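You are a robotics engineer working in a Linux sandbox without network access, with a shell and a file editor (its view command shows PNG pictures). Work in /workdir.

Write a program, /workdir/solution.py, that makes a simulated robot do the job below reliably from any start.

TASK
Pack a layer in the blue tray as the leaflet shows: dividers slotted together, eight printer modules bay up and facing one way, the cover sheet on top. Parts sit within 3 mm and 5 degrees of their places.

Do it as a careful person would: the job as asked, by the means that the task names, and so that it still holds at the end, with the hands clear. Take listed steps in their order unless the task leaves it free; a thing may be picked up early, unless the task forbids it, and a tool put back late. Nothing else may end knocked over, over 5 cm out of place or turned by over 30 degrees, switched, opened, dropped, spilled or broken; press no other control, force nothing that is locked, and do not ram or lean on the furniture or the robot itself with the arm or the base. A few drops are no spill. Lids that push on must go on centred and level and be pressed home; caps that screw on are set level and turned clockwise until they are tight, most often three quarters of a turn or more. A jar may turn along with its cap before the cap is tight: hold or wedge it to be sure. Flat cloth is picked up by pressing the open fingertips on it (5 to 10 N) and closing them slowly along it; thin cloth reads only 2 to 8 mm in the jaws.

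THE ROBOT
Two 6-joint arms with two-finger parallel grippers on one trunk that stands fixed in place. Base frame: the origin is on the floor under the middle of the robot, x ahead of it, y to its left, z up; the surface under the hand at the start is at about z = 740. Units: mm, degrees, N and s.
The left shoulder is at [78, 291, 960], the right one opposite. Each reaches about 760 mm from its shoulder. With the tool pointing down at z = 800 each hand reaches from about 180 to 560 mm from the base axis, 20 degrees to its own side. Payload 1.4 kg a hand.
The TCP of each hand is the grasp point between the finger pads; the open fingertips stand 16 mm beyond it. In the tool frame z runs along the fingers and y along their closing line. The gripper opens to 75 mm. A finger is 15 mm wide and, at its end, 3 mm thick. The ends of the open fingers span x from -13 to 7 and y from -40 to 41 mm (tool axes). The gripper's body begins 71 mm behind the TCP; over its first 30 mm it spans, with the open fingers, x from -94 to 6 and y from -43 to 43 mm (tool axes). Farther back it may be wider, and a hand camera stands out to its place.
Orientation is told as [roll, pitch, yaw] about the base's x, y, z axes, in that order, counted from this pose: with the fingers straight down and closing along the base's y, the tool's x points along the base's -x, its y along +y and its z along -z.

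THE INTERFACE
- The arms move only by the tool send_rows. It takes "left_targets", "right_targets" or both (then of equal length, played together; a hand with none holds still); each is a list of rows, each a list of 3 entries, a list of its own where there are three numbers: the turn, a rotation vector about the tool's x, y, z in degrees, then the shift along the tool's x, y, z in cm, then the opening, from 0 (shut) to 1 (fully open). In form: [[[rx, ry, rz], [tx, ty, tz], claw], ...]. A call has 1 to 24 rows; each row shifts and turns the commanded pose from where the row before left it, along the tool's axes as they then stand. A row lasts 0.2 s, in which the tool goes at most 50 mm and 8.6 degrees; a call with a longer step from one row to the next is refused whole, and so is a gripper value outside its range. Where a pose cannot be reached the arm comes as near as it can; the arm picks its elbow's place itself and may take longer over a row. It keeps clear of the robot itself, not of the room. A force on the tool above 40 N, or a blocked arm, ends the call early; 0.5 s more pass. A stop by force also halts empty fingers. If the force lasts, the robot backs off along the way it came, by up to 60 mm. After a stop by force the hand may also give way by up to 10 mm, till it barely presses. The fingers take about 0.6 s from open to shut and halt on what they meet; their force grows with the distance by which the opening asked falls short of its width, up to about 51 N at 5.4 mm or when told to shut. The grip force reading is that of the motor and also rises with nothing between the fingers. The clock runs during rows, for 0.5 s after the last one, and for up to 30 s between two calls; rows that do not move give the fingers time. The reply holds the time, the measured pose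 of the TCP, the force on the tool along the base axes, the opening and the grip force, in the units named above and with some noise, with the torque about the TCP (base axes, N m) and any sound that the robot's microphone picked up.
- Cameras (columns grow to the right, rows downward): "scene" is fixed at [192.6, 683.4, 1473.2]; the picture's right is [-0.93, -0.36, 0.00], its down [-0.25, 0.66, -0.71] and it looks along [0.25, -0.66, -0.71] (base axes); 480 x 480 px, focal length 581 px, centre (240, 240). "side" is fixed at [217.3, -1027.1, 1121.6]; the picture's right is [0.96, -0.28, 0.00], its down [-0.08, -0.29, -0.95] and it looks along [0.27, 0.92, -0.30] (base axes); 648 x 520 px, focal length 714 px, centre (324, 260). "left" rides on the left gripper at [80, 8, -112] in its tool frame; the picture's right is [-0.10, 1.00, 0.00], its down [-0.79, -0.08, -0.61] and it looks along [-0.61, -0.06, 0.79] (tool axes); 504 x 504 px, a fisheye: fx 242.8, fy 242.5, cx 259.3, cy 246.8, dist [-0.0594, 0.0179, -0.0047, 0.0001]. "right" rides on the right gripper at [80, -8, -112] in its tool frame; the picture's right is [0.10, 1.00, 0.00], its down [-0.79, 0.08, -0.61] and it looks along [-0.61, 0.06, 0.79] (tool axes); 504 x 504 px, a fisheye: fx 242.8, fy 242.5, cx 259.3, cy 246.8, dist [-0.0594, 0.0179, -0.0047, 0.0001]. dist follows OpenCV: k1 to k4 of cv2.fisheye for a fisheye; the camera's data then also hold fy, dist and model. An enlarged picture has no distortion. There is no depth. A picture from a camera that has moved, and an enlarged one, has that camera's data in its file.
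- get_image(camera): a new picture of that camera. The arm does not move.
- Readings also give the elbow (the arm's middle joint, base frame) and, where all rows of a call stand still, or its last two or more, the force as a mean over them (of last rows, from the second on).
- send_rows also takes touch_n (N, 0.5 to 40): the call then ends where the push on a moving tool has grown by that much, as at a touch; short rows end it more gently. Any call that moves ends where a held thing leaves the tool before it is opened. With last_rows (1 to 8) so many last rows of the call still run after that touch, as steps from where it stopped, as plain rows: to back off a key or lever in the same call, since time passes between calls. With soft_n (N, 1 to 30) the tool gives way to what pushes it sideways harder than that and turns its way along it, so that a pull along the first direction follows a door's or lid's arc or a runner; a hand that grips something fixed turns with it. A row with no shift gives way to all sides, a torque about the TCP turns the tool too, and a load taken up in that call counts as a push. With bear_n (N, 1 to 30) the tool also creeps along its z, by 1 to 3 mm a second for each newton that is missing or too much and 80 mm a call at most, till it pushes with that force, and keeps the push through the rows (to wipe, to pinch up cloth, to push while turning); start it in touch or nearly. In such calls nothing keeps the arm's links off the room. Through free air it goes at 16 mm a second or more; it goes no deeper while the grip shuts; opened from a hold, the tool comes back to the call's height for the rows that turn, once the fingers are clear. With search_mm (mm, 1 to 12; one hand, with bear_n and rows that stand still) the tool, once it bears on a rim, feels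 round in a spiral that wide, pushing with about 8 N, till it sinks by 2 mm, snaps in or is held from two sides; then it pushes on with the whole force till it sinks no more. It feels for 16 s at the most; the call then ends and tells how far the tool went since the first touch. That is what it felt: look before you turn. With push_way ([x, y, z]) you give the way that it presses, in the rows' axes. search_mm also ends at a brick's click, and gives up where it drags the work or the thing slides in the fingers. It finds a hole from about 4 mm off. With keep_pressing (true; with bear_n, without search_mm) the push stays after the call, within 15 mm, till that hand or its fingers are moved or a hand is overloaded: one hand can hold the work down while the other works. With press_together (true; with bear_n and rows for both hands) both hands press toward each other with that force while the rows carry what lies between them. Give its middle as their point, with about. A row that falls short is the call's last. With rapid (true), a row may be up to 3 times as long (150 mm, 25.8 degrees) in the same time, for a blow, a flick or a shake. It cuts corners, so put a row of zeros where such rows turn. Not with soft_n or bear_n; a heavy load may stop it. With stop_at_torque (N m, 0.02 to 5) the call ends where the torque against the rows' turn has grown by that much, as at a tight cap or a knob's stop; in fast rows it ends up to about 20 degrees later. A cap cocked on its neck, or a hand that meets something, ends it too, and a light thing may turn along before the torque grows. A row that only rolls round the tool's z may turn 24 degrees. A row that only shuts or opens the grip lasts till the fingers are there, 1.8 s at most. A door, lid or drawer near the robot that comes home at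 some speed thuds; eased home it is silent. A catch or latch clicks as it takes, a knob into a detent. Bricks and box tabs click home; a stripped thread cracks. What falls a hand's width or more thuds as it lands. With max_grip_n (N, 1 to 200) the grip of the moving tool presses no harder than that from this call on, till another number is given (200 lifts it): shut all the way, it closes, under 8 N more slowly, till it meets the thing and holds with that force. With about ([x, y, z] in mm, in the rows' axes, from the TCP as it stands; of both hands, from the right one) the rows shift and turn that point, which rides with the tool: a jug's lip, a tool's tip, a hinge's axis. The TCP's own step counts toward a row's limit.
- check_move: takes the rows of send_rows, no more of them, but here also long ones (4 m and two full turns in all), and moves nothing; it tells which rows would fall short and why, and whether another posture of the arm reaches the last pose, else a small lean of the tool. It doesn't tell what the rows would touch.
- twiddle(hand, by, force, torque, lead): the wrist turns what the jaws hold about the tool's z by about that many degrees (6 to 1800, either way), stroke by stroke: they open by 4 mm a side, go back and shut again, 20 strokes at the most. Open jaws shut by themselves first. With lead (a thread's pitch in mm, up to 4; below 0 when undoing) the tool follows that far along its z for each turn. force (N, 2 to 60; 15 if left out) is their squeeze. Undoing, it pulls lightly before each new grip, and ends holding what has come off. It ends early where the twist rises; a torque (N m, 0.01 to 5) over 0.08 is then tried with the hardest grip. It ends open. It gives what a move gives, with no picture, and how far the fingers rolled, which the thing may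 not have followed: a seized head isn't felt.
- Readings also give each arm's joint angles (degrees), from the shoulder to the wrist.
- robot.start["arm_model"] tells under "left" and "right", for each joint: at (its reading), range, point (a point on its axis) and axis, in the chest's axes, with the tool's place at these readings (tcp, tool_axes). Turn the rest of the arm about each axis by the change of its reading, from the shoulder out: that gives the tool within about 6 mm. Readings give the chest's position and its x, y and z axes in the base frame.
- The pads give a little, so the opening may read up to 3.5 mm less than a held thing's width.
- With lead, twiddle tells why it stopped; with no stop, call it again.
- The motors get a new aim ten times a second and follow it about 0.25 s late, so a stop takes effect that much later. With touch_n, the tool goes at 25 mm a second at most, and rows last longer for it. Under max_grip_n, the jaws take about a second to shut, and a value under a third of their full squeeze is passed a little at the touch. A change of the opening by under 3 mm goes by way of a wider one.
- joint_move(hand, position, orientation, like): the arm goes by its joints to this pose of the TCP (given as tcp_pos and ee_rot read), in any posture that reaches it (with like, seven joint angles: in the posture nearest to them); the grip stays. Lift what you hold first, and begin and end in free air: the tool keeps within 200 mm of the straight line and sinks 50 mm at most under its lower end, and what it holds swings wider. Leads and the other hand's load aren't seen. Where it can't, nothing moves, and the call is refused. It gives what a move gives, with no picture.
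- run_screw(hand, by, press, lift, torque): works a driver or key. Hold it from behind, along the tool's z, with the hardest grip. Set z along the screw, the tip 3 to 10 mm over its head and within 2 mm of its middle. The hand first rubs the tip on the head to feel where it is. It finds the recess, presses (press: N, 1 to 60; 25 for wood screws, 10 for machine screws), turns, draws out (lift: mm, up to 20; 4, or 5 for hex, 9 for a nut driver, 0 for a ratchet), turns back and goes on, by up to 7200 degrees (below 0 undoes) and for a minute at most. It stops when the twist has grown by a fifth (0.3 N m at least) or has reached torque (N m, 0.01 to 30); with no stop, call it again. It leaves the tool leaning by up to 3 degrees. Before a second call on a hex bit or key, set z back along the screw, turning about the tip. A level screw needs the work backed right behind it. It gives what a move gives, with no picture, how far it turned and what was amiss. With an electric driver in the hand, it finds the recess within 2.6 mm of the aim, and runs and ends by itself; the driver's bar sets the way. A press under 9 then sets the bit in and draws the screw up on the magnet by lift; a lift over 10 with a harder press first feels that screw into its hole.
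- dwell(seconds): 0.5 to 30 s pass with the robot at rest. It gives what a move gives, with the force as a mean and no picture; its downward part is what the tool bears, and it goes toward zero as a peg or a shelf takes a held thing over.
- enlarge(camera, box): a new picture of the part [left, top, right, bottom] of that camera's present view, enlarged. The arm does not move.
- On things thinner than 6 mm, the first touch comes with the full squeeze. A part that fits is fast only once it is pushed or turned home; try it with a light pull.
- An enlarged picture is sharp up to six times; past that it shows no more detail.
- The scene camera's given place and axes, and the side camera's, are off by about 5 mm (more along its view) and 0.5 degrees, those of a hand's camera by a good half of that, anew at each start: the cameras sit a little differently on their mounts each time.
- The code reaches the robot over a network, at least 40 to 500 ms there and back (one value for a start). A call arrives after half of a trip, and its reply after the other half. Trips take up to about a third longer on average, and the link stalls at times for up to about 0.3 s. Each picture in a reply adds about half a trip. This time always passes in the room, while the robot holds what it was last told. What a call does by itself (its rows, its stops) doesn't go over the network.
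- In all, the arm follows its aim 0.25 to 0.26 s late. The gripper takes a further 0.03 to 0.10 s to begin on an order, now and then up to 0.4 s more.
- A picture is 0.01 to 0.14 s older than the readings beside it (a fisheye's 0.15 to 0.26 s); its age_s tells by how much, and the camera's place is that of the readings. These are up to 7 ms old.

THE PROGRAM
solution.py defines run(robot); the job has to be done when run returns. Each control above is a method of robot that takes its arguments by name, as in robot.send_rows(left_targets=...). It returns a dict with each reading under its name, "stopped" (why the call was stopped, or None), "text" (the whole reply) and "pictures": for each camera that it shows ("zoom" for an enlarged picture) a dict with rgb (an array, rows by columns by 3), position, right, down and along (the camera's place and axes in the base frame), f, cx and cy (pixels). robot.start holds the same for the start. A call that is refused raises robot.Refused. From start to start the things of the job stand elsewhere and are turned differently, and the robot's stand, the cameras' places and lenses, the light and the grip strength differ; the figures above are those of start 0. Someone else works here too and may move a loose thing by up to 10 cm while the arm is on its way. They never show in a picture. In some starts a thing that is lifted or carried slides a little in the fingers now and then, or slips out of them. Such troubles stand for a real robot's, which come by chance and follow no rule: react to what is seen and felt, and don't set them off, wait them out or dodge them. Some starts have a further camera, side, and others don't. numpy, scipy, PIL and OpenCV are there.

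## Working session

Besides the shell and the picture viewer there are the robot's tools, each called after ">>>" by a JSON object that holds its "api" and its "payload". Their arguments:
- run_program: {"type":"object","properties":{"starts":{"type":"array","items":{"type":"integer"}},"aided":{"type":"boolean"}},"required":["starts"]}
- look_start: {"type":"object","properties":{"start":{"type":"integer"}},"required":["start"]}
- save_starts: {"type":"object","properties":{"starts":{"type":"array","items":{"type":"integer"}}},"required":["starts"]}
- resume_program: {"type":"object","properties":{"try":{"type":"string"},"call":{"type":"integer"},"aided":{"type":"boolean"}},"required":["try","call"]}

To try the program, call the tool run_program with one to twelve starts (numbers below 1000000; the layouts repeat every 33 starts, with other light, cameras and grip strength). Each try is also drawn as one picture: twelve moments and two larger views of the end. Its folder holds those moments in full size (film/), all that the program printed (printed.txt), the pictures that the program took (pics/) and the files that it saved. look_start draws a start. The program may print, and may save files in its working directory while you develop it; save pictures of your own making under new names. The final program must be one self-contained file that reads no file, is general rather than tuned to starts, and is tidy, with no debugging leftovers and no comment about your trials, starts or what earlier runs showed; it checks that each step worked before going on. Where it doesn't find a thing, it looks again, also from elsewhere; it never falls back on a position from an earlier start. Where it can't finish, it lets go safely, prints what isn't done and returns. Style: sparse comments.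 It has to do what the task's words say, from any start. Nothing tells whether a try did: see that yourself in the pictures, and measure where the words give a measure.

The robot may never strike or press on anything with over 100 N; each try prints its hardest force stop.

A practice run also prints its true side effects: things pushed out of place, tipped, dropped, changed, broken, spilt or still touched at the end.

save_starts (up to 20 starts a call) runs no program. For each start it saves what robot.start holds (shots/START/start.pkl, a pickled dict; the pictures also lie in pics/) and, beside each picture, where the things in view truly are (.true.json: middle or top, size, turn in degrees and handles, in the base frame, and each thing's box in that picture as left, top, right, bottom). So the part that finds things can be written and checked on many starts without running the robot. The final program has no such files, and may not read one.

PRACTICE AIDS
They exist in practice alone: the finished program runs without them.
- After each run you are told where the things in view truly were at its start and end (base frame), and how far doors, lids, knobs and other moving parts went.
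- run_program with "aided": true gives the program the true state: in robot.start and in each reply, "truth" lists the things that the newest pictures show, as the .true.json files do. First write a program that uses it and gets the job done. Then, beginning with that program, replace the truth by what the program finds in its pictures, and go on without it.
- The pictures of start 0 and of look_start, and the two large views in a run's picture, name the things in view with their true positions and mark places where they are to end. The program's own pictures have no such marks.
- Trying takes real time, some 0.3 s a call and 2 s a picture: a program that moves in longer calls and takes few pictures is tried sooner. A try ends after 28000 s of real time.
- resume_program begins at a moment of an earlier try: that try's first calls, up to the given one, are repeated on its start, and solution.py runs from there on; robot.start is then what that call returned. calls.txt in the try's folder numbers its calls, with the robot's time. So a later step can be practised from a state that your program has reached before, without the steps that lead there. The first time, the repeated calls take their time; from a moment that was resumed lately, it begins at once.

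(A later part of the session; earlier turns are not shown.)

```bash
cd /workdir; cat dev/eyes.py dev/strips.py
```

```text
from find import *  # dev

HAND_SIGMA = (1.5, 1.5, 2.0, 0.4, 0.4, 0.3)
WATCHER_SIGMA = (6, 6, 6, 1.5, 1.5, 1.5)
WIDE, NEAR, FINE = (20, 14, 9, 5, 3, 1.8, 1.2), (8, 5, 3, 1.8, 1.2), (3, 1.8, 1.2, 1.2)
TIPS = frame([0, 0, 16])


def flat(shift, yaw):
    """The sigma of a thing that may only slide on the table."""
    return shift, shift, 0, 0, 0, yaw


def facing(T, like):
    """T, turned by half a turn if that brings its y axis nearer to a direction."""
    return T @ frame(R=rz(180 * (T[:2, 1] @ like[:2] < 0)))


def pinch(tip, yaw=0.0, tilt=0.0, lean=0.0):
    """The tool frame that puts the fingertips at a point."""
    return pointing(tip, yaw, tilt, lean) @ inv(TIPS)


def comfort(arm, *poses):
    """How far the arm stays from its limits at these tool poses; below zero out of reach."""
    room = 90.0
    for T in poses:
        q = arm.joints(T)
        if q is None:
            return -1.0
        room = min(room, margin(q), (q[2] - Q_LOW[2]) / 3, stand_gap(arm.side, fk(arm.side, q)))
    return room


class Scene:
    """The arms, and what is known of the things on the table."""

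    def __init__(self, robot):
        self.robot, self.floor = robot, Floor()
        self.left, self.right = self.arms = Arm(robot, "left", self.floor), Arm(robot, "right", self.floor)
        self.left.partner, self.right.partner = self.right, self.left
        self.things, self.stand, self.tray = [], Body(STAND, np.eye(4)), None

    def study(self, views, free, radii=NEAR):
        """Fits the free bodies (body: sigma) to the views; these may be hands, whose local correction then follows."""
        parts = [b for arm in self.arms for b in [arm.hand] + arm.fingers]
        measured = [b for b in free if b not in parts]
        measured += [b for b in self.things if b.on in measured and b not in free and (b.shape in (LONG, SHORT) or b.shaded)]
        bodies = self.things + parts + [self.stand] + [b for b in measured if b not in self.things]
        before, tag = {b: b.pose.copy() for b in free}, dev_tag()  # dev
        fit(views, bodies, measured, {b: np.array(sigma, float) for b, sigma in free.items()}, radii)
        for arm in self.arms:
            arm.settle()
        n = keep(tag, views, bodies, before, {b: np.array(s, float) for b, s in free.items()}, measured, radii, q=[a.q for a in self.arms], width=[a.width for a in self.arms])  # dev
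        note(f"look {n} {tag}", *[f"\n      {NAMES[id(b.shape)]} {b.shares}/{b.seen} moved {untwist(inv(before[b]) @ b.pose)} sd {np.sqrt(np.diag(b.cov))}" for b in free])  # dev

    def credible(self, view, body):
        """Whether a fit can count: a module's bay must be dark, and the tray in which it lies must fit too."""
        if body.shape is not MODULE or body in (self.left.held, self.right.held):
            return body.seen > 25
        bay = apply(body.world, [0, -6, 8])
        dark = overhead(view, [], bay, 15, bay[2], 3.0)[0]["dark"].mean()
        note("      bay", dark) if dark < 0.8 else None  # dev
        return body.seen > 25 and (dark > 0.7 if body.on is None else dark > 0.55 and self.tray.score > 0.55)

    def choose(self, views, body, guesses, free, radii, least, enough=0.0):
        """Fits from guesses of a body's pose, and keeps the best result if it scores at least so much."""
        before = best = {b: (b.pose, b.shares) for b in free}
        for guess in guesses:
            for b in free:
                b.pose = guess if b is body else before[b][0]
            self.study(views, free, radii)
            if body.score > least and self.credible(views[-1], body):
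                least, best = body.score, {b: (b.pose, b.shares) for b in free}
                if body.score > enough:
                    break
        for b in free:
            b.pose, b.shares = best[b]
        for arm in self.arms:
            arm.settle()
        return best is not before

    def search(self, arm, view, shape, top, centre, reach, count=1):
        return locate(view, arm.riders, shape, top, centre, reach, count)

    def relocate(self, arm, body, top, sigma=HAND_SIGMA, least=0.48):
        """Finds a thing that stands level where it was, or near there, in a new picture; tells whether it did."""
        view = arm.picture()

        def guesses():
            yield body.pose
            for _, T in self.search(arm, view, body.shape, top, body.pose[:2, 3], 150, 2):
                yield facing(T, body.pose[:2, 1])
        return self.choose([view], body, guesses(), {body: flat(10, 3), arm.hand: sigma}, WIDE, least, 0.72)

    def look_for(self, arm, body, top, name):
        for shift, azimuth, distance, elevation in ((0, None, 300, 70), (70, 150, 380, 60), (-70, 210, 380, 60)):
            self.vantage(arm, body.pose[:3, 3] + [0, shift, 0], distance, elevation, azimuth)
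            if self.relocate(arm, body, top, least=0.55):
                return
        raise Trouble(f"the {name} was not found")

    def vantage(self, arm, target, distance, elevation, azimuth=None, beside=None):
        """Brings the camera to look at a point, as nearly from the given side as it can, beside postures of the other arm."""
        if azimuth is None:
            away = root(arm.side) - target
            azimuth = math.degrees(math.atan2(away[1], away[0]))
        options = itertools.product((0, -30, 40, 80, 130, 200), (0, -8, 8, -16, 16, -30), (0, -10, 10, -20, 20, -35, 35, -50, 50))
        weights = np.array([0.25, 1, 0.5] if beside is None else [0.08, 1, 1])
        for dd, de, da in sorted(options, key=lambda o: np.linalg.norm(o * weights)):
            eye = target + rz(azimuth + da) @ ry(-elevation - de) @ [distance + dd, 0, 0]
            T = pointing(eye, azimuth + da + 180, 66 - elevation - de) @ frame(-arm.camera.pose[:3, 3])
            q = arm.joints(T, 7)
            if q is not None and q[2] > 30 and arm.lowest(T) > CLEAR and (beside is None or arm.partner.gap(beside, q) > ARMS_APART + 25):
                note("vantage", arm.side, distance + dd, elevation + de, azimuth + da)  # dev
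                return arm.travel(T, beside is None)
        raise Trouble(f"the {arm.side} arm finds no place to look from")

    def overlook(self, points):
        """Brings a free hand's camera as steeply over points in the tray as it can get; returns its arm."""
        rng, best = np.random.default_rng(1), (np.inf, None, None)
        for arm in [arm for arm in self.arms if arm.held is None] * 4000:
            elevation, distance = rng.uniform(40, 80), rng.uniform(180, 280)
            eye = points.mean(0) + rz(rng.uniform(110, 250)) @ ry(-elevation) @ [distance, 0, 0]
            T = pointing(eye, rng.uniform(-130, 130), rng.uniform(-5, 40), rng.uniform(-20, 20)) @ frame(-arm.camera.pose[:3, 3])
            q = ik(arm.side, T)
            if margin(q) > 10 and q[2] > 36 and arm.sees(T, points, 70).all() and stand_gap(arm.side, T) > 25:
                cost = abs(70 - elevation) + 0.05 * distance + 0.06 * np.abs(q - arm.q).max()
                if cost < best[0] and arm.lowest(T) > CLEAR and apply(inv(self.tray.pose), arm.hull(T))[:, 1].max() < 190:
                    best = cost, arm, T
                    chosen = elevation, distance, q  # dev
        _, arm, T = best
        if arm is None:
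            raise Trouble("the tray cannot be seen from above")
        note("overlook", arm.side, *chosen)  # dev
        arm.travel(T)
        return arm

    def sight_fingers(self, arm):
        """Finds where the camera sits relative to the fingers."""
        arm.picture()
        view = arm.picture(apply(arm.pose, box((-6, 6), (-44, 44), (-15, 16))))
        fit([view], arm.fingers, arm.fingers, {arm.camera: np.array([3, 3, 3, 0.3, 0.3, 0.3])}, (6, 4, 2.5, 1.5, 0.8, 0.6))
        note("fingers", arm.side, untwist(inv(MOUNTS[arm.side]) @ arm.camera.pose), [f.shares for f in arm.fingers])  # dev

    def viewpoints(self, arm, count):
        """Widely different tool poses from which the arm sees the tray."""
        rng, options = np.random.default_rng(1), []
        x, y = self.tray.pose[:2, 3]
        corners = apply(self.tray.pose, box((-165, 0, 165), (-71, 71), (22,)))
        for _ in range(4000):
            place = [rng.uniform(250, x), y + rng.uniform(-200, 420), rng.uniform(850, 950)]
            T = pointing(place, rng.uniform(-130, 130), rng.uniform(-5, 35), rng.uniform(-25, 25))
            q = ik(arm.side, T)
            if margin(q) > 10 and q[2] > 34 and abs(q[0]) < 62 and stand_gap(arm.side, T) > 25:
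                clear = arm.sees(T, corners, 25) & (np.linalg.norm(corners - apply(T, arm.camera.pose[:3, 3]), axis=1) < 530)
                if clear.sum() >= 5:
                    options.append(q)
        chosen, scale = [arm.q], np.array([1.5, 1, 1, 1, 1, 0.35])
        while options and len(chosen) <= count:
            gaps = [min(np.linalg.norm((q - c) * scale) for c in chosen) for q in options]
            chosen.append(options.pop(int(np.argmax(gaps))))
        tour = [chosen.pop(0)]
        while chosen:
            tour.append(chosen.pop(int(np.argmin([np.abs(q - tour[-1]).max() for q in chosen]))))
        return [fk(arm.side, q) for q in tour[1:]]

    def sight_tray(self, arm, centre, reach):
        """The empty tray as the arm sees it from where it stands; None if unseen."""
        view = arm.picture()
        merit, T = self.search(arm, view, TRAY, TABLE + 22, centre, reach)[0]
        tray = Body(TRAY, facing(T, [1, 0]))
        self.study([view], {tray: (20, 20, 15, 4, 4, 5)}, WIDE)
        return tray if merit > 0.5 and tray.score > 0.52 and tray.seen > 100 else None

    def calibrate_arms(self):
        """Finds the tray, and fits both arms' models to its looks from many postures."""
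        sightings = []
        for arm in self.arms:
            arm.sync()
        for arm, first in ((self.right, pointing([370, -190, 960], 0, 25)), (self.left, pointing([380, 120, 960], -40, 20))):
            arm.partner.park(False)
            arm.travel(first)
            self.sight_fingers(arm)
            for shift in ((0, 0), (60, 70), (0, -90), (-40, 90)):
                if self.tray is None:
                    arm.travel(frame([*shift, 0]) @ first)
                    self.tray = self.sight_tray(arm, (500, -180), 270)
            if self.tray is None:
                raise Trouble("the tray was not found")
            self.tray.pose = level(self.tray.pose, TABLE)
            for T in self.viewpoints(arm, 7):
                arm.travel(T)
                tray = self.sight_tray(arm, self.tray.pose[:2, 3], 130)
                if tray:
                    sightings.append((arm, arm.q, arm.play, inv(arm.pose) @ tray.pose, tray.cov))
                    calibrate(sightings, self.arms, self.tray)
                    arm.correct(np.eye(4))
            note("calibrated", arm.side, _DEV["misses"], "\n", arm.model, self.tray.pose[:3, 3], yaw_of(self.tray.pose))  # dev
        self.things.append(self.tray)
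from eyes import *  # dev

RIM, SEAT = 22.5, 15.0
SEATS = [frame([0, 0, SEAT])] + [frame([x, 0, SEAT], rz(90)) for x in (0, 82, -82)]
STRIP_IN_HAND = (3, 0.4, 2, 1, 1.5, 0.3)
PINCH_GAUGE = gauge(TIPS, (2.5, 1.2, 1.5, 1.5, 1.5, 0.7))


class Dividers(Scene):
    """Slots the dividers into the tray."""

    def __init__(self, robot):
        super().__init__(robot)
        self.rack, self.shove_left = None, 41.0

    def find_rack(self):
        self.rack = Body(RACK, self.tray.pose @ frame([0, -165, 0]))
        strips = [Body(SHORT if i else LONG, frame([0, 45 - 30 * i, 16]), self.rack) for i in range(4)]
        self.things = [b for b in self.things if b.shape not in (RACK, LONG, SHORT)] + [self.rack] + strips
        self.look_for(self.right, self.rack, TABLE + 13, "rack")
        note("rack", versus(self.rack, "rack"))  # dev

    def plan_divider(self, strip, seat, shove=(0, 0, 0), pull=(0, 0, 0)):
        """The best (merit, grip, lean in the rack) for a divider, were the rack shoved and the tray pulled so."""
        arm, best = self.right, (-99.0, None, 0)
        spots = (0, -41, 41, -62, 62) if strip.shape is LONG else (-22,)
        for x, tilt, flip in itertools.product(spots, range(-20, 45, 5), (0, 180)):
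            grip = frame(R=rz(flip)) @ pinch([x, 0, 1], 0, tilt)
            ends = [frame(pull) @ self.tray.pose @ seat @ frame(R=rz(turned)) @ grip for turned in (0, 180)]
            there = max(comfort(arm, T, lifted(T, 45)) for T in ends)
            for lean in (0, 5, -5, 9, -9, 13, -13) if there > 4 else ():
                T = frame(shove) @ strip.world @ frame(R=rx(lean)) @ grip
                room = min(there, comfort(arm, T, lifted(T, 60)))
                merit = 3 * min(room, 10) + 0.5 * min(room, 25) - 0.25 * abs(tilt - 5) - 0.08 * abs(x + 20) - abs(lean)
                if room > 4 and merit > best[0]:
                    best = merit, grip, lean
                if room >= min(there, 12):
                    break
        return best

    def slide(self, arm, shift):
        """Drags what the fingers hold over the table, aiming beyond by what the wrist gives."""
        goal, lead = frame(shift) @ arm.pose, np.zeros(3)
        for _ in range(3):
            arm.line(frame(lead) @ goal, step=4, free=False)
            left = (goal[:3, 3] - arm.pose[:3, 3]) * [1, 1, 0]
            note("slide", shift, left)  # dev
            if np.linalg.norm(left) < 4:
                break
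            lead = np.clip(lead + left, -25, 25)

    def draw_tray(self):
        """Draws the tray nearer by its wall, where the long divider's seat is beyond the arm's reach."""
        arm, strip = self.right, next(b for b in self.things if b.shape is LONG)
        way = (root("right") - self.tray.pose[:3, 3]) * [1, 1, 0]
        way /= np.linalg.norm(way)
        pull = next((d for d in range(0, 36, 5) if self.plan_divider(strip, SEATS[0], pull=d * way)[0] > 20), 36)
        note("pull", pull)  # dev
        if not pull:
            return
        grips = [frame([x, -70, 0], rz(flip)) @ pinch([0, 0, 13], 0, tilt) for x in (25, 45) for flip in (0, 180) for tilt in (0, 15)]
        grip = max(grips, key=lambda G: comfort(arm, self.tray.pose @ G, lifted(self.tray.pose @ G, 50)))
        arm.jaws(24)
        arm.travel(arm.above(self.tray.pose @ grip))
        if not self.relocate(arm, self.tray, TABLE + 22):
            raise Trouble("the tray was lost from sight")
        arm.line(lifted(self.tray.pose @ grip, 16), self.tray.pose @ grip, step=8)
        arm.jaws(0)
        before = arm.pose
        if arm.width > 1:
            self.slide(arm, max(pull, 15) * way)
        self.tray.pose = level(arm.pose @ inv(before) @ self.tray.pose, TABLE)
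        arm.follow([arm.q], free=False)
        arm.jaws(20)
        arm.line(lifted(arm.pose, 25), free=False)

    def needed_shove(self):
        """How far the rack has to go from the stand for its last divider to come within reach."""
        last = [b for b in self.things if b.on is self.rack][-1]
        shove = 0
        while shove < self.shove_left and self.plan_divider(last, SEATS[-1], shove=(shove, 0, 0))[0] < 22:
            shove += 6
        return min(shove, self.shove_left)

    def pick_divider(self, strip, seat):
        """Pinches a divider and draws it out of the rack."""
        arm, rack = self.right, self.rack
        arm.jaws(OPENING)
        for _ in range(4):
            grip, lean = self.plan_divider(strip, seat)[1:]
            if grip is None:
                self.look_for(arm, rack, TABLE + 13, "rack")
                raise Trouble("a divider is out of reach")
            taken, before = frame(R=rx(lean)) @ grip, rack.pose
            arm.travel(lifted(strip.world @ taken, 60))
            if not self.relocate(arm, rack, TABLE + 13):
                self.look_for(arm, rack, TABLE + 13, "rack")
            elif np.linalg.norm(untwist(inv(before) @ rack.pose)) < 10 and comfort(arm, strip.world @ taken) > 3.5:
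                break
        else:
            raise Trouble("the rack does not stay in view")
        arm.jaws(22)
        arm.line(lifted(strip.world @ taken, 18))
        self.study([arm.picture()], {rack: flat(2, 0.7), strip: flat(0.7, 0.3), arm.hand: HAND_SIGMA}, FINE)
        if strip.shares[1] < 0.5:
            raise Trouble("a divider is not in its slot")
        arm.line(strip.world @ taken, step=6)
        arm.trim(strip.world @ taken, PINCH_GAUGE)
        arm.jaws(0)
        x, _, z, _, pitch, _ = untwist(inv(strip.world @ taken) @ arm.pose)
        note("gripped", arm.width, lean, untwist(inv(strip.world @ taken) @ arm.pose))  # dev
        if not 1.0 < arm.width < 6:
            raise Trouble("a divider was missed")
        arm.grasp(strip, inv(grip @ twist([x, 0, z, 0, pitch, 0])))
        shove = self.needed_shove() if strip.shape is SHORT and any(b.on is rack for b in self.things) else 0
        if shove > 3:
            before, self.shove_left = arm.pose, self.shove_left - shove
            self.slide(arm, np.array([shove, 0, 0]))
            moved = (arm.pose - before)[:3, 3] * [1, 1, 0]
            self.shove_left += shove - moved[0]
            rack.pose, arm.taken_at = frame(moved) @ rack.pose, arm.pose
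        arm.line(strip.world @ lifted(inv(strip.pose), 16), step=6, free=False)

    def both_views(self, body):
        return [self.right.picture(), self.left.picture(np.vstack([self.tray.corners, body.corners]))]

    def watch_divider(self, strip, seat, radii=FINE):
        """The strip's lower corners, from their places on the rim above the seat, as both cameras show them."""
        views = self.both_views(strip)
        free = {self.tray: flat(3, 1), self.right.hand: HAND_SIGMA, self.left.hand: WATCHER_SIGMA, strip: STRIP_IN_HAND}
        self.study(views, free, radii)
        if strip.score < 0.5:
            slides = [strip.pose @ twist([x, 0, 0, 0, pitch, 0]) for x in (0, 14, -14) for pitch in (0, 4, -4)]
            self.choose(views, strip, slides, {**free, strip: (6, 0.4, 5, 1, 4, 0.3)}, (12,) + NEAR, strip.score, 0.7)
        if min(self.tray.shares[1], strip.shares[1]) < 0.5:
            raise Trouble("the divider or the tray was lost from sight")
        note("   ends", dev_tag(), self.ends(strip, seat).ravel(), self.tray.shares, strip.shares)  # dev
        return self.ends(strip, seat)

    def ends(self, strip, seat):
        corners = box(strip.shape.bounds[[0, -1], 0], (0,), (-11,))
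        return apply(inv(self.tray.pose @ seat) @ strip.world, corners) - corners - [0, 0, RIM - SEAT + 11]

    def swing(self, strip, seat, joint=1):
        """How the strip's lower corners move, in the seat's axes, per degree of a joint."""
        motion = adjoint(inv(strip.pose)) @ self.right.response()[:, joint]
        corners = box(strip.shape.bounds[[0, -1], 0], (0,), (-11,))
        axes = (inv(self.tray.pose @ seat) @ strip.world)[:3, :3]
        return (motion[:3] + np.cross(np.radians(motion[3:]), corners)) @ axes.T

    def dip(self, strip, seat, end, depth):
        """Lowers an end between its ribs by the shoulder alone, whose path has no scatter, wagging it a little."""
        arm, wag = self.right, min(1.2 / abs(self.swing(strip, seat, 5)[end, 1]), 1.3)
        for attempt in range(2):
            height, rate = self.ends(strip, seat)[end, 2], -self.swing(strip, seat)[end, 2]
            heights = np.linspace(min(height, 1.0), -depth - 2 * attempt, 10)
            arm.follow([arm.q + [0, (height - h) / rate, 0, 0, 0, wag * s]
                        for h, s in zip(heights, (0, 1, 1, -1, -1, 1, 1, -1, -1, 0))], free=False)
            ends = self.watch_divider(strip, seat, NEAR)[:end + 1]
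            if np.abs(ends[:, 1]).max() > 2.5 or ends[0, 0] > 2.8 or ends[end, 2] > 0 > ends[0, 0] + 0.3:
                return False
            if ends[:, 2].max() < -3.2:
                return True
        return False

    def enter_near(self, strip, seat, inset):
        """Tilts the strip and dips its near end between the ribs, inset from the wall."""
        arm, half, hover = self.right, strip.shape.bounds[-1, 0], 3.0
        corner, pitch = frame([-half, 0, -11]), math.degrees(5.5 / half)
        for attempt in range(5):
            motion = self.swing(strip, seat)[0]
            slant = motion[:2] / motion[2]
            place = frame([inset - half + (hover + 1) * slant[0], hover * slant[1], RIM - SEAT + hover], ry(-pitch))
            goal = self.tray.pose @ seat @ place @ inv(corner) @ inv(strip.pose)
            scale = gauge(strip.pose @ corner @ frame(R=ry(pitch)), (0.8, 0.7, 1.6, 2.5, pitch / 6, pitch / 10), slant)
            note("   steer", inset, slant, scale @ untwist(inv(arm.pose) @ goal))  # dev
            if attempt and np.abs(scale @ untwist(inv(arm.pose) @ goal)).max() < 1.3:
                break
            arm.trim(goal, scale)
            self.watch_divider(strip, seat)
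        return self.dip(strip, seat, 0, 7.0)

    def enter_far(self, strip, seat):
        """Slides the near end up to the wall, brings the far end over its ribs, and dips it."""
        half = strip.shape.bounds[-1, 0]
        for attempt in range(4):
            (near, far), motion = self.ends(strip, seat), self.swing(strip, seat)
            slant = motion[1, :2] / motion[1, 2]
            gap, aside = np.array([near[0], far[1]]) - slant * far[2]
            push = gap + 1.8 if gap > (0.3 if attempt else -0.8) else 0.0
            if push == 0 and abs(aside) < 1.0 and far[2] > 0:
                break
            rise = np.clip(far[2], 2, 5) - far[2]
            tolerance = np.array([0.9, 0.5, 1.3, 2.5, 35 / half, 25 / half])
            turns = np.degrees([0, -(rise + 0.5 * (near[2] + 6)), -aside + slant[1] * rise]) / (2 * half)
            miss = np.r_[-push, -aside, rise, turns] / tolerance
            self.right.nudge(miss, gauge(strip.pose @ frame([half, 0, -11]), tolerance, slant), free=False)
            if self.watch_divider(strip, seat)[0, 2] > -2:
                return False
        return self.dip(strip, seat, 1, 8.0)

    def post_watcher(self, place, azimuth, beside):
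        """Brings the left camera to where it sees the tray's ends and a place in it, beside postures of the right arm."""
        for elevation in (38, 50, 30):
            self.vantage(self.left, place[:3, 3], 380, elevation, azimuth, beside)
            self.left.picture()
            view = self.left.picture(self.tray.corners, 0.1)
            if self.choose([view], self.tray, [self.tray.pose], {self.tray: flat(3, 1), self.left.hand: WATCHER_SIGMA}, WIDE, 0.4):
                return
        self.look_for(self.left, self.tray, TABLE + 22, "tray")
        raise Trouble("the tray was lost from sight")

    def seat_divider(self, strip, seat):
        arm, inset = self.right, 1.1
        for _ in range(3):
            turns = [seat @ frame(R=rz(a)) for a in (0, 180)]
            seat, before = max(turns, key=lambda S: comfort(arm, self.tray.pose @ S @ inv(strip.pose))), self.tray.pose
            arm.travel(self.tray.pose @ seat @ frame([0, 0, 36]) @ inv(strip.pose))
            if not self.relocate(arm, self.tray, TABLE + 22, least=0.2) or self.tray.shares[1] < 0.6:
                self.look_for(arm, self.tray, TABLE + 22, "tray")
            elif np.linalg.norm(untwist(inv(before) @ self.tray.pose)) < 15:
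                break
        self.post_watcher(self.tray.pose @ seat, 138 if strip.shape is LONG else 120, [arm.q])
        if self.swing(strip, seat)[:, 0].mean() > 0:
            seat, strip.pose = seat @ frame(R=rz(180)), strip.pose @ frame(R=rz(180))
        for _ in range(8):
            self.watch_divider(strip, seat, NEAR)
            if not self.enter_near(strip, seat, inset):
                x, _, z = self.ends(strip, seat)[0]
                inset += 0.9 if z > -1.5 and x < 1.5 else -0.7 if x > 2.5 else 0
                note("TRY", NAMES[id(strip.shape)][0] + "0")  # dev
            elif self.enter_far(strip, seat):
                arm.line(self.tray.pose @ seat @ frame([0, 0, -2.5]) @ inv(strip.pose), step=3, free=False)
                ends = self.watch_divider(strip, seat, NEAR) + [0, 0, RIM - SEAT + 11]
                note("TRY", NAMES[id(strip.shape)][0] + "2")  # dev
                if np.abs(ends).max() < 2.5:
                    return seat
            else: note("TRY", NAMES[id(strip.shape)][0] + "1")  # dev
            arm.line(lifted(arm.pose, 7 - self.ends(strip, seat)[:, 2].min()), step=5, free=False)
        raise Trouble("a divider does not go in")

    def place_divider(self, index):
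        arm = self.right
        if arm.held is None:
            strips = [b for b in self.things if b.on is self.rack and b.shape is (SHORT if index else LONG)]
            if not strips:
                raise Trouble("a divider is missing from the rack")
            self.pick_divider(strips[0], SEATS[index])
        strip = arm.held
        seat = self.seat_divider(strip, SEATS[index])
        arm.release(16, self.tray)
        strip.pose = seat
        arm.line(lifted(arm.pose, 30), step=8, free=False)
        note("left", in_tray("divider"))  # dev
```

```bash
cd /workdir; cat dev/modules.py
```

```text
from strips import *  # dev

CELLS = [frame([x, y - 0.4, 20]) for y in (35, -35) for x in (123, 41, -41, -123)]
# A module rests upright or tipped on its head; one that has fallen may lean any way on something.
RESTS, BAR = (np.eye(3), rx(-24)), np.array([0, 23, 14.8])
LEANS = sorted((ry(b) @ rx(a) for a in (0, -24, 24, -48, 48, -70) for b in (0, -18, 18, -36, 36)), key=lambda R: -R[2, 2])
LOOKOUTS = ((430, 190), (660, 150), (330, -60), (280, 250), (620, 350), (620, -10), (430, 380), (240, 60))
FINGERTIPS = box((-7, 5.3), (-3, 3), (16,))
PATIENT = (12, 8, 5, 5, 3, 3, 1.8, 1.2)
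SLIDES = [(0, 4, 0), (0, 0, 16), (0, 0, -16), (0, 6, 20), (0, 6, -20), (4, 0, 0), (-4, 0, 0), (9, 0, 0), (-9, 0, 0)]

Wall = collections.namedtuple("Wall", "angle distance thickness depth near cost")
Grip = collections.namedtuple("Grip", "held taken thickness cost")
Move = collections.namedtuple("Move", "cost arm module grip")
# A module's side plates, head and lip: the way each faces, how low it is pinched for a cell, how far off its middle at most.
WALLS = (Wall(0, 33.3, 3.5, 7, 5, 0), Wall(180, 33.3, 3.5, 7, 5, 0), Wall(90, 18.8, 15, 6.5, 15, 3), Wall(270, 27.8, 1.6, 5, 15, 8))


def wall_grip(wall, heading, tilt, height, along, lean=0, skew=0):
    """A pinch of a wall, as held and as taken: taken at a lean or askew, the module swings into line."""
    along = -8.5 * math.cos(math.radians(wall.angle)) + heading * along
    rise = 5.5 * abs(math.sin(math.radians(tilt)))
    tip = frame(R=rz(wall.angle)) @ frame([wall.distance, along, height + rise])
    low = max(height - lean / 14, (wall.thickness / 2 + 13) * math.sin(math.radians(lean)) - 12.5)
    slant = frame([0, 0, low - height + rise * (math.cos(math.radians(lean)) - 1)], rz(skew) @ ry(lean))
    tool = pinch([0, 0, 0], 90 * heading, tilt)
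    cost = wall.cost + 0.1 * abs(tilt - 10) + 1.0 * max(tilt - 38, 0) + lean * (0.4 + wall.thickness / 25) + 0.3 * abs(skew)
    return Grip(tip @ tool, tip @ slant @ tool, wall.thickness, cost)


PINCHES = list(itertools.product(WALLS, (1, -1), (-15, 0, 10, 20, 30, 38, 44, 49)))
CELL_GRIPS = [wall_grip(wall, heading, tilt, wall.depth, 0.2 * tilt - 4.3) for wall, heading, tilt in PINCHES]
RELAY_GRIPS = [wall_grip(wall, heading, tilt, 1.5, 0.2 * tilt - 4.3) for wall, heading, tilt in PINCHES]
FAR_GRIPS = [wall_grip(wall, heading, tilt, 1.5, -wall.near, lean, skew) for wall, heading, tilt in PINCHES if tilt > 0
             for lean in (0, 15, 24, 31, 38, 44, 50) for skew in (0, 15, -15, 30, -30)]


def underside(T):
    return apply(T, np.vstack(MODULE.parts))[:, 2].min()


def restings(T, eye, tilts, floor=TABLE + 1):
    """The poses on a floor, at these tilts, in which a module's white bar shows where it does at T."""
    sight = apply(T, BAR) - eye
    for tilt in tilts:
        pose = frame(R=rz(yaw_of(T)) @ tilt)
        bar = apply(lifted(pose, floor - underside(pose)), BAR)
        yield frame(eye + sight * (bar[2] - eye[2]) / sight[2] - apply(pose, BAR)) @ pose


def hand_points(opening):
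    """Points on the fingers, the hand's body and its camera."""
    rings = ((16, -7, 3), (3, -18, 5), (-10, -30, 8), (-32, -50, 17), (-60, -94, 27))
    points = [box((back, (back + 5) / 2, 5), np.outer((-1, 1), (opening / 2, opening / 2 + thick)).ravel(), (z,))
              for z, back, thick in rings]
    body = [box((-96, -44, 8), (-50, 0, 50), (-66, -100)), box((-82, -6), (-38, 38), (-170, -240)),
            box((40, 72, 100), (-22, 22), (-134, -106))]
    return np.vstack(points + body)


class Modules(Dividers):
    """Brings the modules to their cells, by way of a free spot on the table where one grip cannot do it."""

    def __init__(self, robot):
        super().__init__(robot)
        self.packed, self.measured, self.corrections = {}, set(), [0] * len(CELLS)
        self.snags = []

    @property
    def modules(self):
        return [b for b in self.things if b.shape is MODULE]

    @property
    def loose(self):
        return [b for b in self.modules if b not in self.packed.values()]

    def map_floor(self, arm, view):
        floor = self.floor
        maps, _ = overhead(view, arm.riders, floor.middle, floor.reach, TABLE, floor.cell)
        floor.bare |= maps["mat"] + maps["tan"] > 0.6
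        floor.seen |= maps["seen"] > 0
        for body in self.modules + [self.tray]:
            rows, columns = floor.index(apply(body.world, body.shape.bounds + 10 * np.sign(body.shape.bounds)))
            cv2.fillConvexPoly(floor.bare, cv2.convexHull(np.c_[columns, rows].astype(np.int32)), 1)
        tall = cv2.morphologyEx(floor.seen & (1 - floor.bare), cv2.MORPH_OPEN, np.ones((8, 8), np.uint8))
        for corner in (self.tray.pose[:2, 3] + [0, 220], np.array([STAND.bounds[-1, 0] + 40, 1000])):
            row, column = floor.index(corner)
            tall[:row + 1, :column] = 0
        floor.headroom = np.minimum(cv2.distanceTransform(1 - tall, cv2.DIST_L2, 3), 20) * floor.cell

    def sight_leaning(self, arm, view, module, floors, least):
        """Fits a module that may lean any way, with its lowest point about one of these heights over the table."""
        eye, frame_of = arm.camera.world[:3, 3], inv(module.on.pose) if module.on else np.eye(4)
        merit, T = max((self.search(arm, view, MODULE, TABLE + top, module.world[:2, 3], 36)[0] for top in (28, 40)), key=lambda f: f[0])
        guesses = [module.pose] + [frame_of @ pose for floor in floors for pose in restings(T, eye, LEANS, TABLE + floor)]
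        return merit > 0.9 and self.choose([view], module, guesses, {module: (8, 8, 8, 12, 12, 9)}, PATIENT, least, 0.85)

    def sight_loose(self, arm, module, known=False):
        """Fits a module that rests on the table; a known one needs less proof where it was, and more elsewhere."""
        view, eye, start = arm.picture(module.corners, 0.12), arm.camera.world[:3, 3], module.pose
        module.shaded, module.shares, free = False, np.zeros(3), {module: (8, 8, 4, 6, 5, 8)}

        def guesses():
            yield start
            yield from restings(start, eye, RESTS)
            yield from restings(self.search(arm, view, MODULE, TABLE + 30, start[:2, 3], 30)[0][1], eye, RESTS)
            if not known:
                yield from restings(start @ frame(BAR, rz(180)) @ frame(-BAR), eye, RESTS)
        # A weak fit is tried to either side too, as grey brackets mimic the bar's ends.
        if self.choose([view], module, guesses(), free, PATIENT, 0.4, 0.8) and module.score < 0.8:
            self.choose([view], module, [module.pose @ frame([x, 0, 0]) for x in (4, -4)], free, FINE, module.score, 0.8)
        if module.score < 0.7:
            self.sight_leaning(arm, view, module, (1,), min(max(module.score + 0.12, 0.7), 0.76))
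        shift = untwist(inv(start) @ module.pose)
        stayed = np.linalg.norm(shift[:3]) < 22 and np.linalg.norm(shift[3:]) < 12
        if module.score < (0.51 if not known else 0.45 if stayed else 0.72):
            module.pose = start
            return False
        gap = underside(module.pose) - (TABLE + 1)
        note("   lift", -gap)  # dev
        lift = frame([0, 0, -gap if gap < 10 else 0])
        module.pose = lift @ module.pose
        if known:
            arm.correct(lift @ arm.drift)
        return True

    def sight_seated(self, arm, views, module, shifts):
        """Fits a module that stands in a cell by its white parts, from shifted guesses."""
        guesses = [level(module.pose, 20) @ frame([x, y, 0]) for x, y in shifts]
        free = {module: (3, 3, 0.3, 0.5, 0.5, 4), self.tray: flat(3, 1), arm.hand: HAND_SIGMA}
        module.shaded = abs(module.pose[1, 0]) < 0.25 and any(np.abs(cell - module.pose)[:2, 3].max() < 12 for cell in CELLS)
        return module.shaded and self.choose(views, module, guesses, free, NEAR[1:], 0.66, 0.92)

    def sight_in_tray(self, arm, module):
        """Fits a module in the tray: as seated, or else as lying askew in a cell or on the dividers."""
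        views = arm.closeup(module)
        seated = self.sight_seated(arm, views, module, ((0, 0), (4, 0), (-4, 0), (0, 5), (0, -5)))
        if seated and (module.score > 0.8 or module in self.packed.values()):
            return True
        module.shaded = False
        return self.sight_leaning(arm, views[1], module, (14, 1, 27), 0.78 if seated else 0.66) or seated

    def fit_held(self, arm):
        """Follows a small slide of the module between the pads; returns the view and the sigma of such a slide."""
        module = arm.held
        view, across = arm.picture(module.corners, 0.12), np.abs(module.pose[1, :3])
        module.shaded, between_pads = False, np.r_[4 - 3.5 * across, 3 + 4 * across]
        self.study([view], {module: between_pads}, NEAR)
        return view, between_pads

    def held_fast(self, arm):
        """Whether the module shows in the fingers about as it did, or else beyond doubt."""
        module, start, before = arm.held, arm.held.pose, arm.held.corners
        self.fit_held(arm)
        note("   held", apply(inv(module.pose), TIPS[:3, 3]), untwist(inv(start) @ module.pose), module.shares)  # dev
        if module.score > (0.45 if np.linalg.norm(module.corners - before, axis=1).max() < 3 else 0.78):
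            return True
        module.pose = start
        return False

    def sight_held(self, arm, least=0.7, others=()):
        """Finds, over the open table, how the module has slid and swung in the fingers; tells whether it shows there."""
        module, start = arm.held, arm.held.pose
        view, between_pads = self.fit_held(arm)
        slides = [TIPS @ twist([x, 0, z, 0, swing, 0]) @ inv(TIPS) @ start for x, z, swing in SLIDES]
        if module.score < 0.4:
            module.pose = start
        for guesses, sigma, radii in ((slides, between_pads, NEAR), ([start, *others], (5, 5, 5, 9, 9, 9), PATIENT)):
            if module.score < 0.68:
                self.choose([view], module, guesses, {module: sigma}, radii, max(module.score + 0.12, least), 0.8)
        note("   held", apply(inv(module.pose), TIPS[:3, 3]), untwist(inv(start) @ module.pose), module.shares)  # dev
        return module.score > 0.5 and MODULE.distance(apply(inv(module.pose), [[0, 0, 13]]))[0] < 5

    def survey(self, places=(), least=1):
        """Looks for the loose modules afresh, from one place after another till all are accounted for."""
        lost = [b for b in self.loose if b not in (self.left.held, self.right.held)]
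        self.things = [b for b in self.things if b not in lost]
        for count, (x, y) in enumerate([*places, *LOOKOUTS], 1):
            arm = self.left if y > -20 else self.right
            self.vantage(arm, np.array([x, y, TABLE]), 360, 58)
            view = arm.picture()
            for merit, T in self.search(arm, view, MODULE, TABLE + 30, (x, y), 290, 12):
                sight = apply(inv(arm.camera.world), T[:3, 3])
                if merit > 0.72 and np.abs(sight[:2]).max() < 1.15 * sight[2] and T[1, 3] > self.tray.pose[1, 3] - 330:
                    self.consider(arm, Body(MODULE, T))
            self.map_floor(arm, view)
            if len(self.modules) >= len(CELLS) and count >= least:
                return

    def consider(self, arm, module):
        """Takes a close look at what may be a module, and adds it to the known things if it is a new one."""
        def new():
            return all(np.linalg.norm(b.world[:3, 3] - module.world[:3, 3]) > 42 for b in self.modules)

        def within(x, y):
            return np.all(np.abs(apply(inv(self.tray.pose), module.pose[:3, 3])[:2]) < (x, y))
        if not new():
            return
        if within(195, 100) and self.relocate(arm, self.tray, TABLE + 22) and within(170, 75):
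            module.put_on(self.tray)
        if (self.sight_in_tray if module.on else self.sight_loose)(arm, module) and new():
            self.things.append(module)
        note("candidate", module.world[:2, 3], module in self.things, module.score, math.degrees(math.acos(module.pose[2, 2])), versus(module, "printer"))  # dev

    def obstacles(self, *ignored):
        bodies = [b for b in self.things if b not in ignored and b.on not in (self.left.hand, self.right.hand)]
        frames = np.array([inv(b.world @ frame(b.shape.bounds.mean(0))) for b in bodies] + [np.eye(4)])
        return frames, np.array([np.ptp(b.shape.bounds, axis=0) / 2 for b in bodies] + [(2000, 2000, TABLE)])

    def around(self, module, in_tray):
        """What the hand has to keep clear of when it takes or leaves a module."""
        return self.obstacles(module, *[b for b in self.things if in_tray and b.shape in (TRAY, LONG, SHORT)])

    def strain(self, arm, T, opening, obstacles):
        """The cost of a tool pose, for nearness to the arm's limits and to other things."""
        q = ik(arm.side, T)
        if margin(q) < 0:
            return np.inf
        points, (frames, halves) = apply(T, hand_points(opening)), obstacles
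        local = points @ frames[:, :3, :3].transpose(0, 2, 1) + frames[:, None, :3, 3]
        clearance = (np.abs(local) - halves[:, None]).max(2).min()
        room = comfort(arm, T, arm.above(T)) if clearance > 2.5 else -1
        if room < 3.5:
            return np.inf
        cramped = self.floor.cramps(points, 125)
        snagged = sum(np.linalg.norm(untwist(snag @ T)) < 20 for snag in self.snags)
        limits = 0.8 * max(15 - room, 0) + 2 * max(8 - room, 0) + 0.6 * max(50 - q[2], 0)
        return limits + 2 * max(9 - clearance, 0) + 25 * (cramped + snagged)

    def endings(self, index, module=None):
        """The ways in which an arm can hold a module in a cell."""
        obstacles, cell = self.around(module, True), self.tray.pose @ CELLS[index]
        options = [(arm, grip) for arm in self.arms for grip in CELL_GRIPS]
        moves = [Move(grip.cost + self.strain(arm, cell @ grip.held, grip.thickness + 5, obstacles), arm, None, grip)
                 for arm, grip in options]
        return sorted((m for m in moves if m.cost < np.inf), key=lambda m: m.cost)

    def takings(self, module, pose, moves):
        """Those of the moves that can begin with the module at a pose, with that cost added."""
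        obstacles, gap = self.around(module, module.on is self.tray), 8 if module.on is self.tray else 20
        moves = [m._replace(module=module, cost=m.cost + self.strain(m.arm, pose @ m.grip.taken, m.grip.thickness + gap, obstacles))
                 for m in moves]
        return sorted((m for m in moves if m.cost < np.inf), key=lambda m: m.cost)

    def free_spots(self, module):
        """Bare places between the arms, the handiest first."""
        bare = cv2.distanceTransform(self.floor.bare, cv2.DIST_L2, 3) * self.floor.cell
        points = box(np.arange(250, 560, 15), np.arange(-200, 330, 15), (TABLE + 16.5,))
        frames, halves = self.obstacles(module)
        local = points @ frames[:-1, :3, :3].transpose(0, 2, 1) + frames[:-1, None, :3, 3]
        room = np.linalg.norm(np.maximum(np.abs(local) - halves[:-1, None], 0)[..., :2], axis=2).min(0)
        cost = np.linalg.norm(points[:, :2] - [350, -20], axis=1) + 4 * np.maximum(75 - room, 0)
        spots = []
        for i in np.argsort(cost):
            if room[i] > 54 and bare[self.floor.index(points[i])] > 36 and all(np.linalg.norm(points[i] - s) > 50 for s in spots):
                spots.append(points[i])
        return spots[:8]

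    def plan_relay(self, beginnings, endings):
        """The best of these moves of one module to a free spot from which one of the endings can take it."""
        module, best = beginnings[0].module, (np.inf, None, None)
        obstacles, probe = self.around(module, False), module.on
        module.on = None
        for rank, spot in enumerate(self.free_spots(module)):
            for yaw in range(0, 360, 20):
                place = frame(spot, rz(yaw))
                onward = min([m.cost for m in self.takings(module, place, endings)] + [90 + abs(wrap(yaw + 70)) / 10]) + 1.5 * rank
                for move in beginnings:
                    if onward + move.cost < best[0]:
                        cost = onward + move.cost + self.strain(move.arm, place @ move.grip.held, move.grip.thickness + 12, obstacles)
                        best = min(best, (cost, move, place), key=lambda option: option[0])
        module.on = probe
        return best

    def beginnings(self, modules, grips):
        """For each module that these grips can take, its best moves."""
        options = [Move(grip.cost, arm, None, grip) for arm in self.arms for grip in grips]
        return sorted(filter(None, (self.takings(b, b.world, options)[:24] for b in modules)), key=lambda moves: moves[0].cost)

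    def plan_move(self, index):
        """The next move toward filling a cell, and the place where it leaves the module."""
        cell, misplaced = Body(None, CELLS[index], self.tray), self.packed.get(index)
        in_tray = [misplaced] if misplaced else [b for b in self.loose if b.on is self.tray][:1]
        endings = self.endings(index, *in_tray)
        if not endings:
            raise Trouble("a cell is out of reach")
        for arm in self.arms:
            if arm.held:
                move = Move(0, arm, arm.held, Grip(inv(arm.held.pose), None, arm.width, 0))
                if self.strain(arm, cell.world @ move.grip.held, arm.width + 5, self.around(arm.held, True)) < np.inf:
                    return move, cell
                _, move, place = self.plan_relay([move], endings[:10])
                if move:
                    return move, Body(None, place)
                arm.put_back()
        modules = in_tray or self.loose
        direct = sorted((m for b in modules for m in self.takings(b, b.world, endings)[:1]), key=lambda m: m.cost)
        best = (direct[0].cost - 8, direct[0], cell) if direct else (np.inf, None, None)
        if best[0] < endings[0].cost + 6:
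            return best[1:]
        for grips in (RELAY_GRIPS, FAR_GRIPS):
            for moves in self.beginnings(modules, grips):
                cost, move, place = self.plan_relay(moves, endings[:10])
                if move:
                    best = min(best, (cost, move, Body(None, place)), key=lambda option: option[0])
                    break
            if best[1] and best[1].cost < 35:
                break
        if best[1] is None:
            self.survey([b.world[:2, 3] for b in modules[:1]])
            raise Trouble("no module can be brought to its cell")
        return best[1:]

    def forget(self, module):
        self.packed = {i: b for i, b in self.packed.items() if b is not module}

    def find_tray(self, arm):
        """Brings the tray's place up to date; tells whether it was about where it had been."""
        before = self.tray.pose
        if self.relocate(arm, self.tray, TABLE + 22):
            return np.linalg.norm(untwist(inv(before) @ self.tray.pose)) < 15
        self.look_for(arm, self.tray, TABLE + 22, "tray")
        return False

    def hover(self, arm, module, grip, opening):
        """Brings the open fingers over a module, and finds its place from there."""
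        for _ in range(4):
            before = module.world
            arm.travel(arm.above(before @ grip.taken))
            if module.on:
                if not self.find_tray(arm):
                    continue
            elif not self.sight_loose(arm, module, known=True):
                self.survey([before[:2, 3]])
                break
            note("   at module", untwist(inv(before) @ module.world), module.shares, versus(module, "printer"))  # dev
            if self.strain(arm, module.world @ grip.taken, opening, self.around(module, module.on is not None)) == np.inf:
                raise Trouble("a module needs another grip")
            if np.linalg.norm(untwist(inv(before) @ module.world)) < 14:
                return
        raise Trouble("a module was not where it had been")

    def pick_module(self, arm, module, grip):
        opening, aslant = grip.thickness + (8 if module.on else 20), not np.allclose(grip.held, grip.taken)
        arm.jaws(opening)
        self.snags.append(inv(module.world @ grip.taken))
        self.hover(arm, module, grip, opening)
        T = module.world @ grip.taken
        self.snags[-1] = inv(T)
        self.measured.discard(module)
        arm.line(lifted(T, 15))
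        arm.trim(lifted(T, 15), gauge(TIPS, (2.5, 1.2 if module.on else 3, 3, 2, 2, 2)), 3)
        arm.line(T, step=6, free=False)
        arm.trim(T, gauge(TIPS, (2.5, 3, 1.2, 2, 2, 2)), 3, free=False)
        miss = untwist(inv(T) @ arm.pose) * [1, 0, 1, 0, 1, 0]
        if apply(arm.pose, TIPS[:3, 3])[2] > apply(T, TIPS[:3, 3])[2] + (8 if aslant else 5):
            raise Trouble("the fingers do not get down to a module")
        arm.jaws(0)
        note("   gripped", arm.width, untwist(inv(T) @ arm.pose))  # dev
        if not (0.9 < arm.width < opening - 3 if aslant else 0.55 * grip.thickness < arm.width < 1.15 * grip.thickness + 4):
            raise Trouble("a module was missed")
        self.forget(module)
        stood, rise = inv(arm.pose) @ module.world, 32 if module.on else 15
        arm.grasp(module, inv(grip.held @ twist(miss)))
        arm.line(lifted(arm.pose, rise), step=6, free=False)
        if not self.sight_held(arm, 0.55, [between(module.pose, stood, s) for s in (0.33, 0.66, 1) if aslant]):
            arm.put_back()
            raise Trouble("a module does not sit in the fingers as it should")
        self.snags.pop()

    def watch_module(self, arm, cell, pinched):
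        """The held module's twist from its cell, as new pictures show it, starting from its pose as pinched."""
        module = arm.held
        views = arm.closeup(module)
        module.pose, module.shaded = pinched, module.world[2, 3] < TABLE + 36
        self.study(views, {module: (1, 1, 1, 2, 2, 2), self.tray: flat(3, 1), arm.hand: HAND_SIGMA}, NEAR[1:])
        note("   watch", untwist(inv(cell.world) @ module.world), "in hand", untwist(inv(pinched) @ module.pose), module.shares, self.tray.shares)  # dev
        if self.tray.shares.mean() < 0.45:
            raise Trouble("the tray was lost from sight")
        return untwist(inv(cell.world) @ module.world)

    def put_module(self, arm, place):
        module = arm.held

        def goal(height):
            return place.world @ frame([0, 0, height]) @ inv(module.pose)
        for _ in range(3):
            arm.travel(arm.above(goal(0)))
            if not place.on or self.find_tray(arm):
                break
        if place.on is None:
            self.sight_held(arm)
            arm.line(goal(12))
            arm.line(goal(-1), step=5, free=False)
        elif not self.lower_into_cell(arm, place, goal):
            self.snags.append(inv(arm.taken_at))
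            arm.put_back()
            raise Trouble("a module has to be taken anew")
        arm.release(arm.width + (6 if place.on else 12), place.on)
        arm.line(lifted(arm.pose, 14), step=5, free=False)
        arm.line(arm.above(arm.pose, 25), free=False)

    def lower_into_cell(self, arm, cell, goal):
        """Tries to lower the module till it all but stands; the fingertips stay above the dividers, which they would push off."""
        module = arm.held

        def tips(T):
            return apply(inv(self.tray.pose) @ T, FINGERTIPS)[:, 2].min() - (SEAT + 11)
        for attempt in range(2):
            if attempt:
                arm.line(goal(28), step=8, free=False)
            if not self.held_fast(arm):
                return False
            pinched = module.pose
            if attempt:
                self.watch_module(arm, cell, pinched)
            arm.line(goal(28), step=8)
            arm.trim(goal(28), gauge(module.pose, (1.2, 1.2, 3, 1.2, 1.2, 1.2)), 3)
            height = max(2.4 - tips(goal(0)), 1.5)
            arm.line(goal(height + 1), step=6, free=False)
            for trial in range(5):
                miss = self.watch_module(arm, cell, pinched)
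                if miss[2] > height + 8:
                    break
                note("   tips", tips(arm.pose), height)  # dev
                centred = np.linalg.norm(miss[:2]) < 1.2 + 0.2 * trial and np.abs(miss[3:]).max() < 2.5 + 0.3 * trial
                if centred and tips(arm.pose) > 1 and miss[2] < height + 2.2 or trial == 4 and miss[2] < height + 4:
                    return True
                arm.trim(goal(height), gauge(module.pose, (0.7, 0.7, 1.0, 1.3, 1.3, 1.3)), 3, free=False)
        return False

    def inspect(self, module):
        """Measures a module in the tray from above; one that does not show well keeps its place, unless that is bare."""
        self.measured.add(module)
        arm = self.overlook(module.corners[1::2])
        self.find_tray(arm)
        if not self.sight_in_tray(arm, module):
            maps, _ = overhead(arm.lens, arm.riders, module.world[:2, 3], 12, TABLE + 26, 3.0)
            note("   unseen", (maps["blue"] + maps["tan"]).mean())  # dev
            if module in self.loose or (maps["blue"] + maps["tan"]).mean() > 0.5:
                self.forget(module)
                self.survey([module.world[:2, 3]])
        for index in self.packed: self.packed[index] is module and note("   packed", index, untwist(inv(CELLS[index]) @ module.pose), "moved [0 0]", module.shares, in_tray("printer"))  # dev

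    def glance(self, arm, index, allowed):
        """Looks at a packed module from where the arm stands; it counts as measured if it clearly sits well."""
        module = self.packed[index]
        self.measured.discard(module)
        before, seated = module.pose, self.sight_seated(arm, arm.closeup(module), module, [(0, 0)])
        note("   packed", index, untwist(inv(CELLS[index]) @ module.pose), "moved", untwist(inv(before) @ module.pose)[:2], module.shares, in_tray("printer"), seated, module.seen)  # dev
        if seated and module.score > 0.75 and module.seen > 110 and self.sits_well(index, allowed):
            self.measured.add(module)
        else:
            module.pose = before

    def sits_well(self, index, allowed=3.0):
        miss = untwist(inv(CELLS[index]) @ self.packed[index].pose)
        return np.linalg.norm(miss[:2]) < allowed and abs(miss[2]) < 2.8 and np.linalg.norm(miss[3:]) < 4.2

    def fill_cell(self, index, allowed=2.2):
        """Moves modules till the cell holds one that sits well; each correction is judged a little more leniently."""
        for _ in range(8):
            for module in self.modules:
                if module.on is self.tray and module not in self.measured and module in self.things:
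                    self.inspect(module)
            if index in self.packed:
                if self.sits_well(index, min(allowed + 0.25 * self.corrections[index], 2.9)) or self.corrections[index] > 4:
                    return
                self.corrections[index] += 1
            elif not self.loose:
                self.survey()
            move, place = self.plan_move(index)
            arm = move.arm
            note("MOVE", index, arm.side, "cell" if place.on else "relay", move.cost, move.module.world[:3, 3], yaw_of(move.module.world), "grip", move.grip.thickness, move.grip.cost, place.world[:3, 3])  # dev
            if arm.held is None:
                self.pick_module(arm, move.module, move.grip)
            self.put_module(arm, place)
            if place.on:
                self.packed[index] = move.module
                self.glance(arm, index, 1.9)
        raise Trouble("a module does not come to sit in its place")
```

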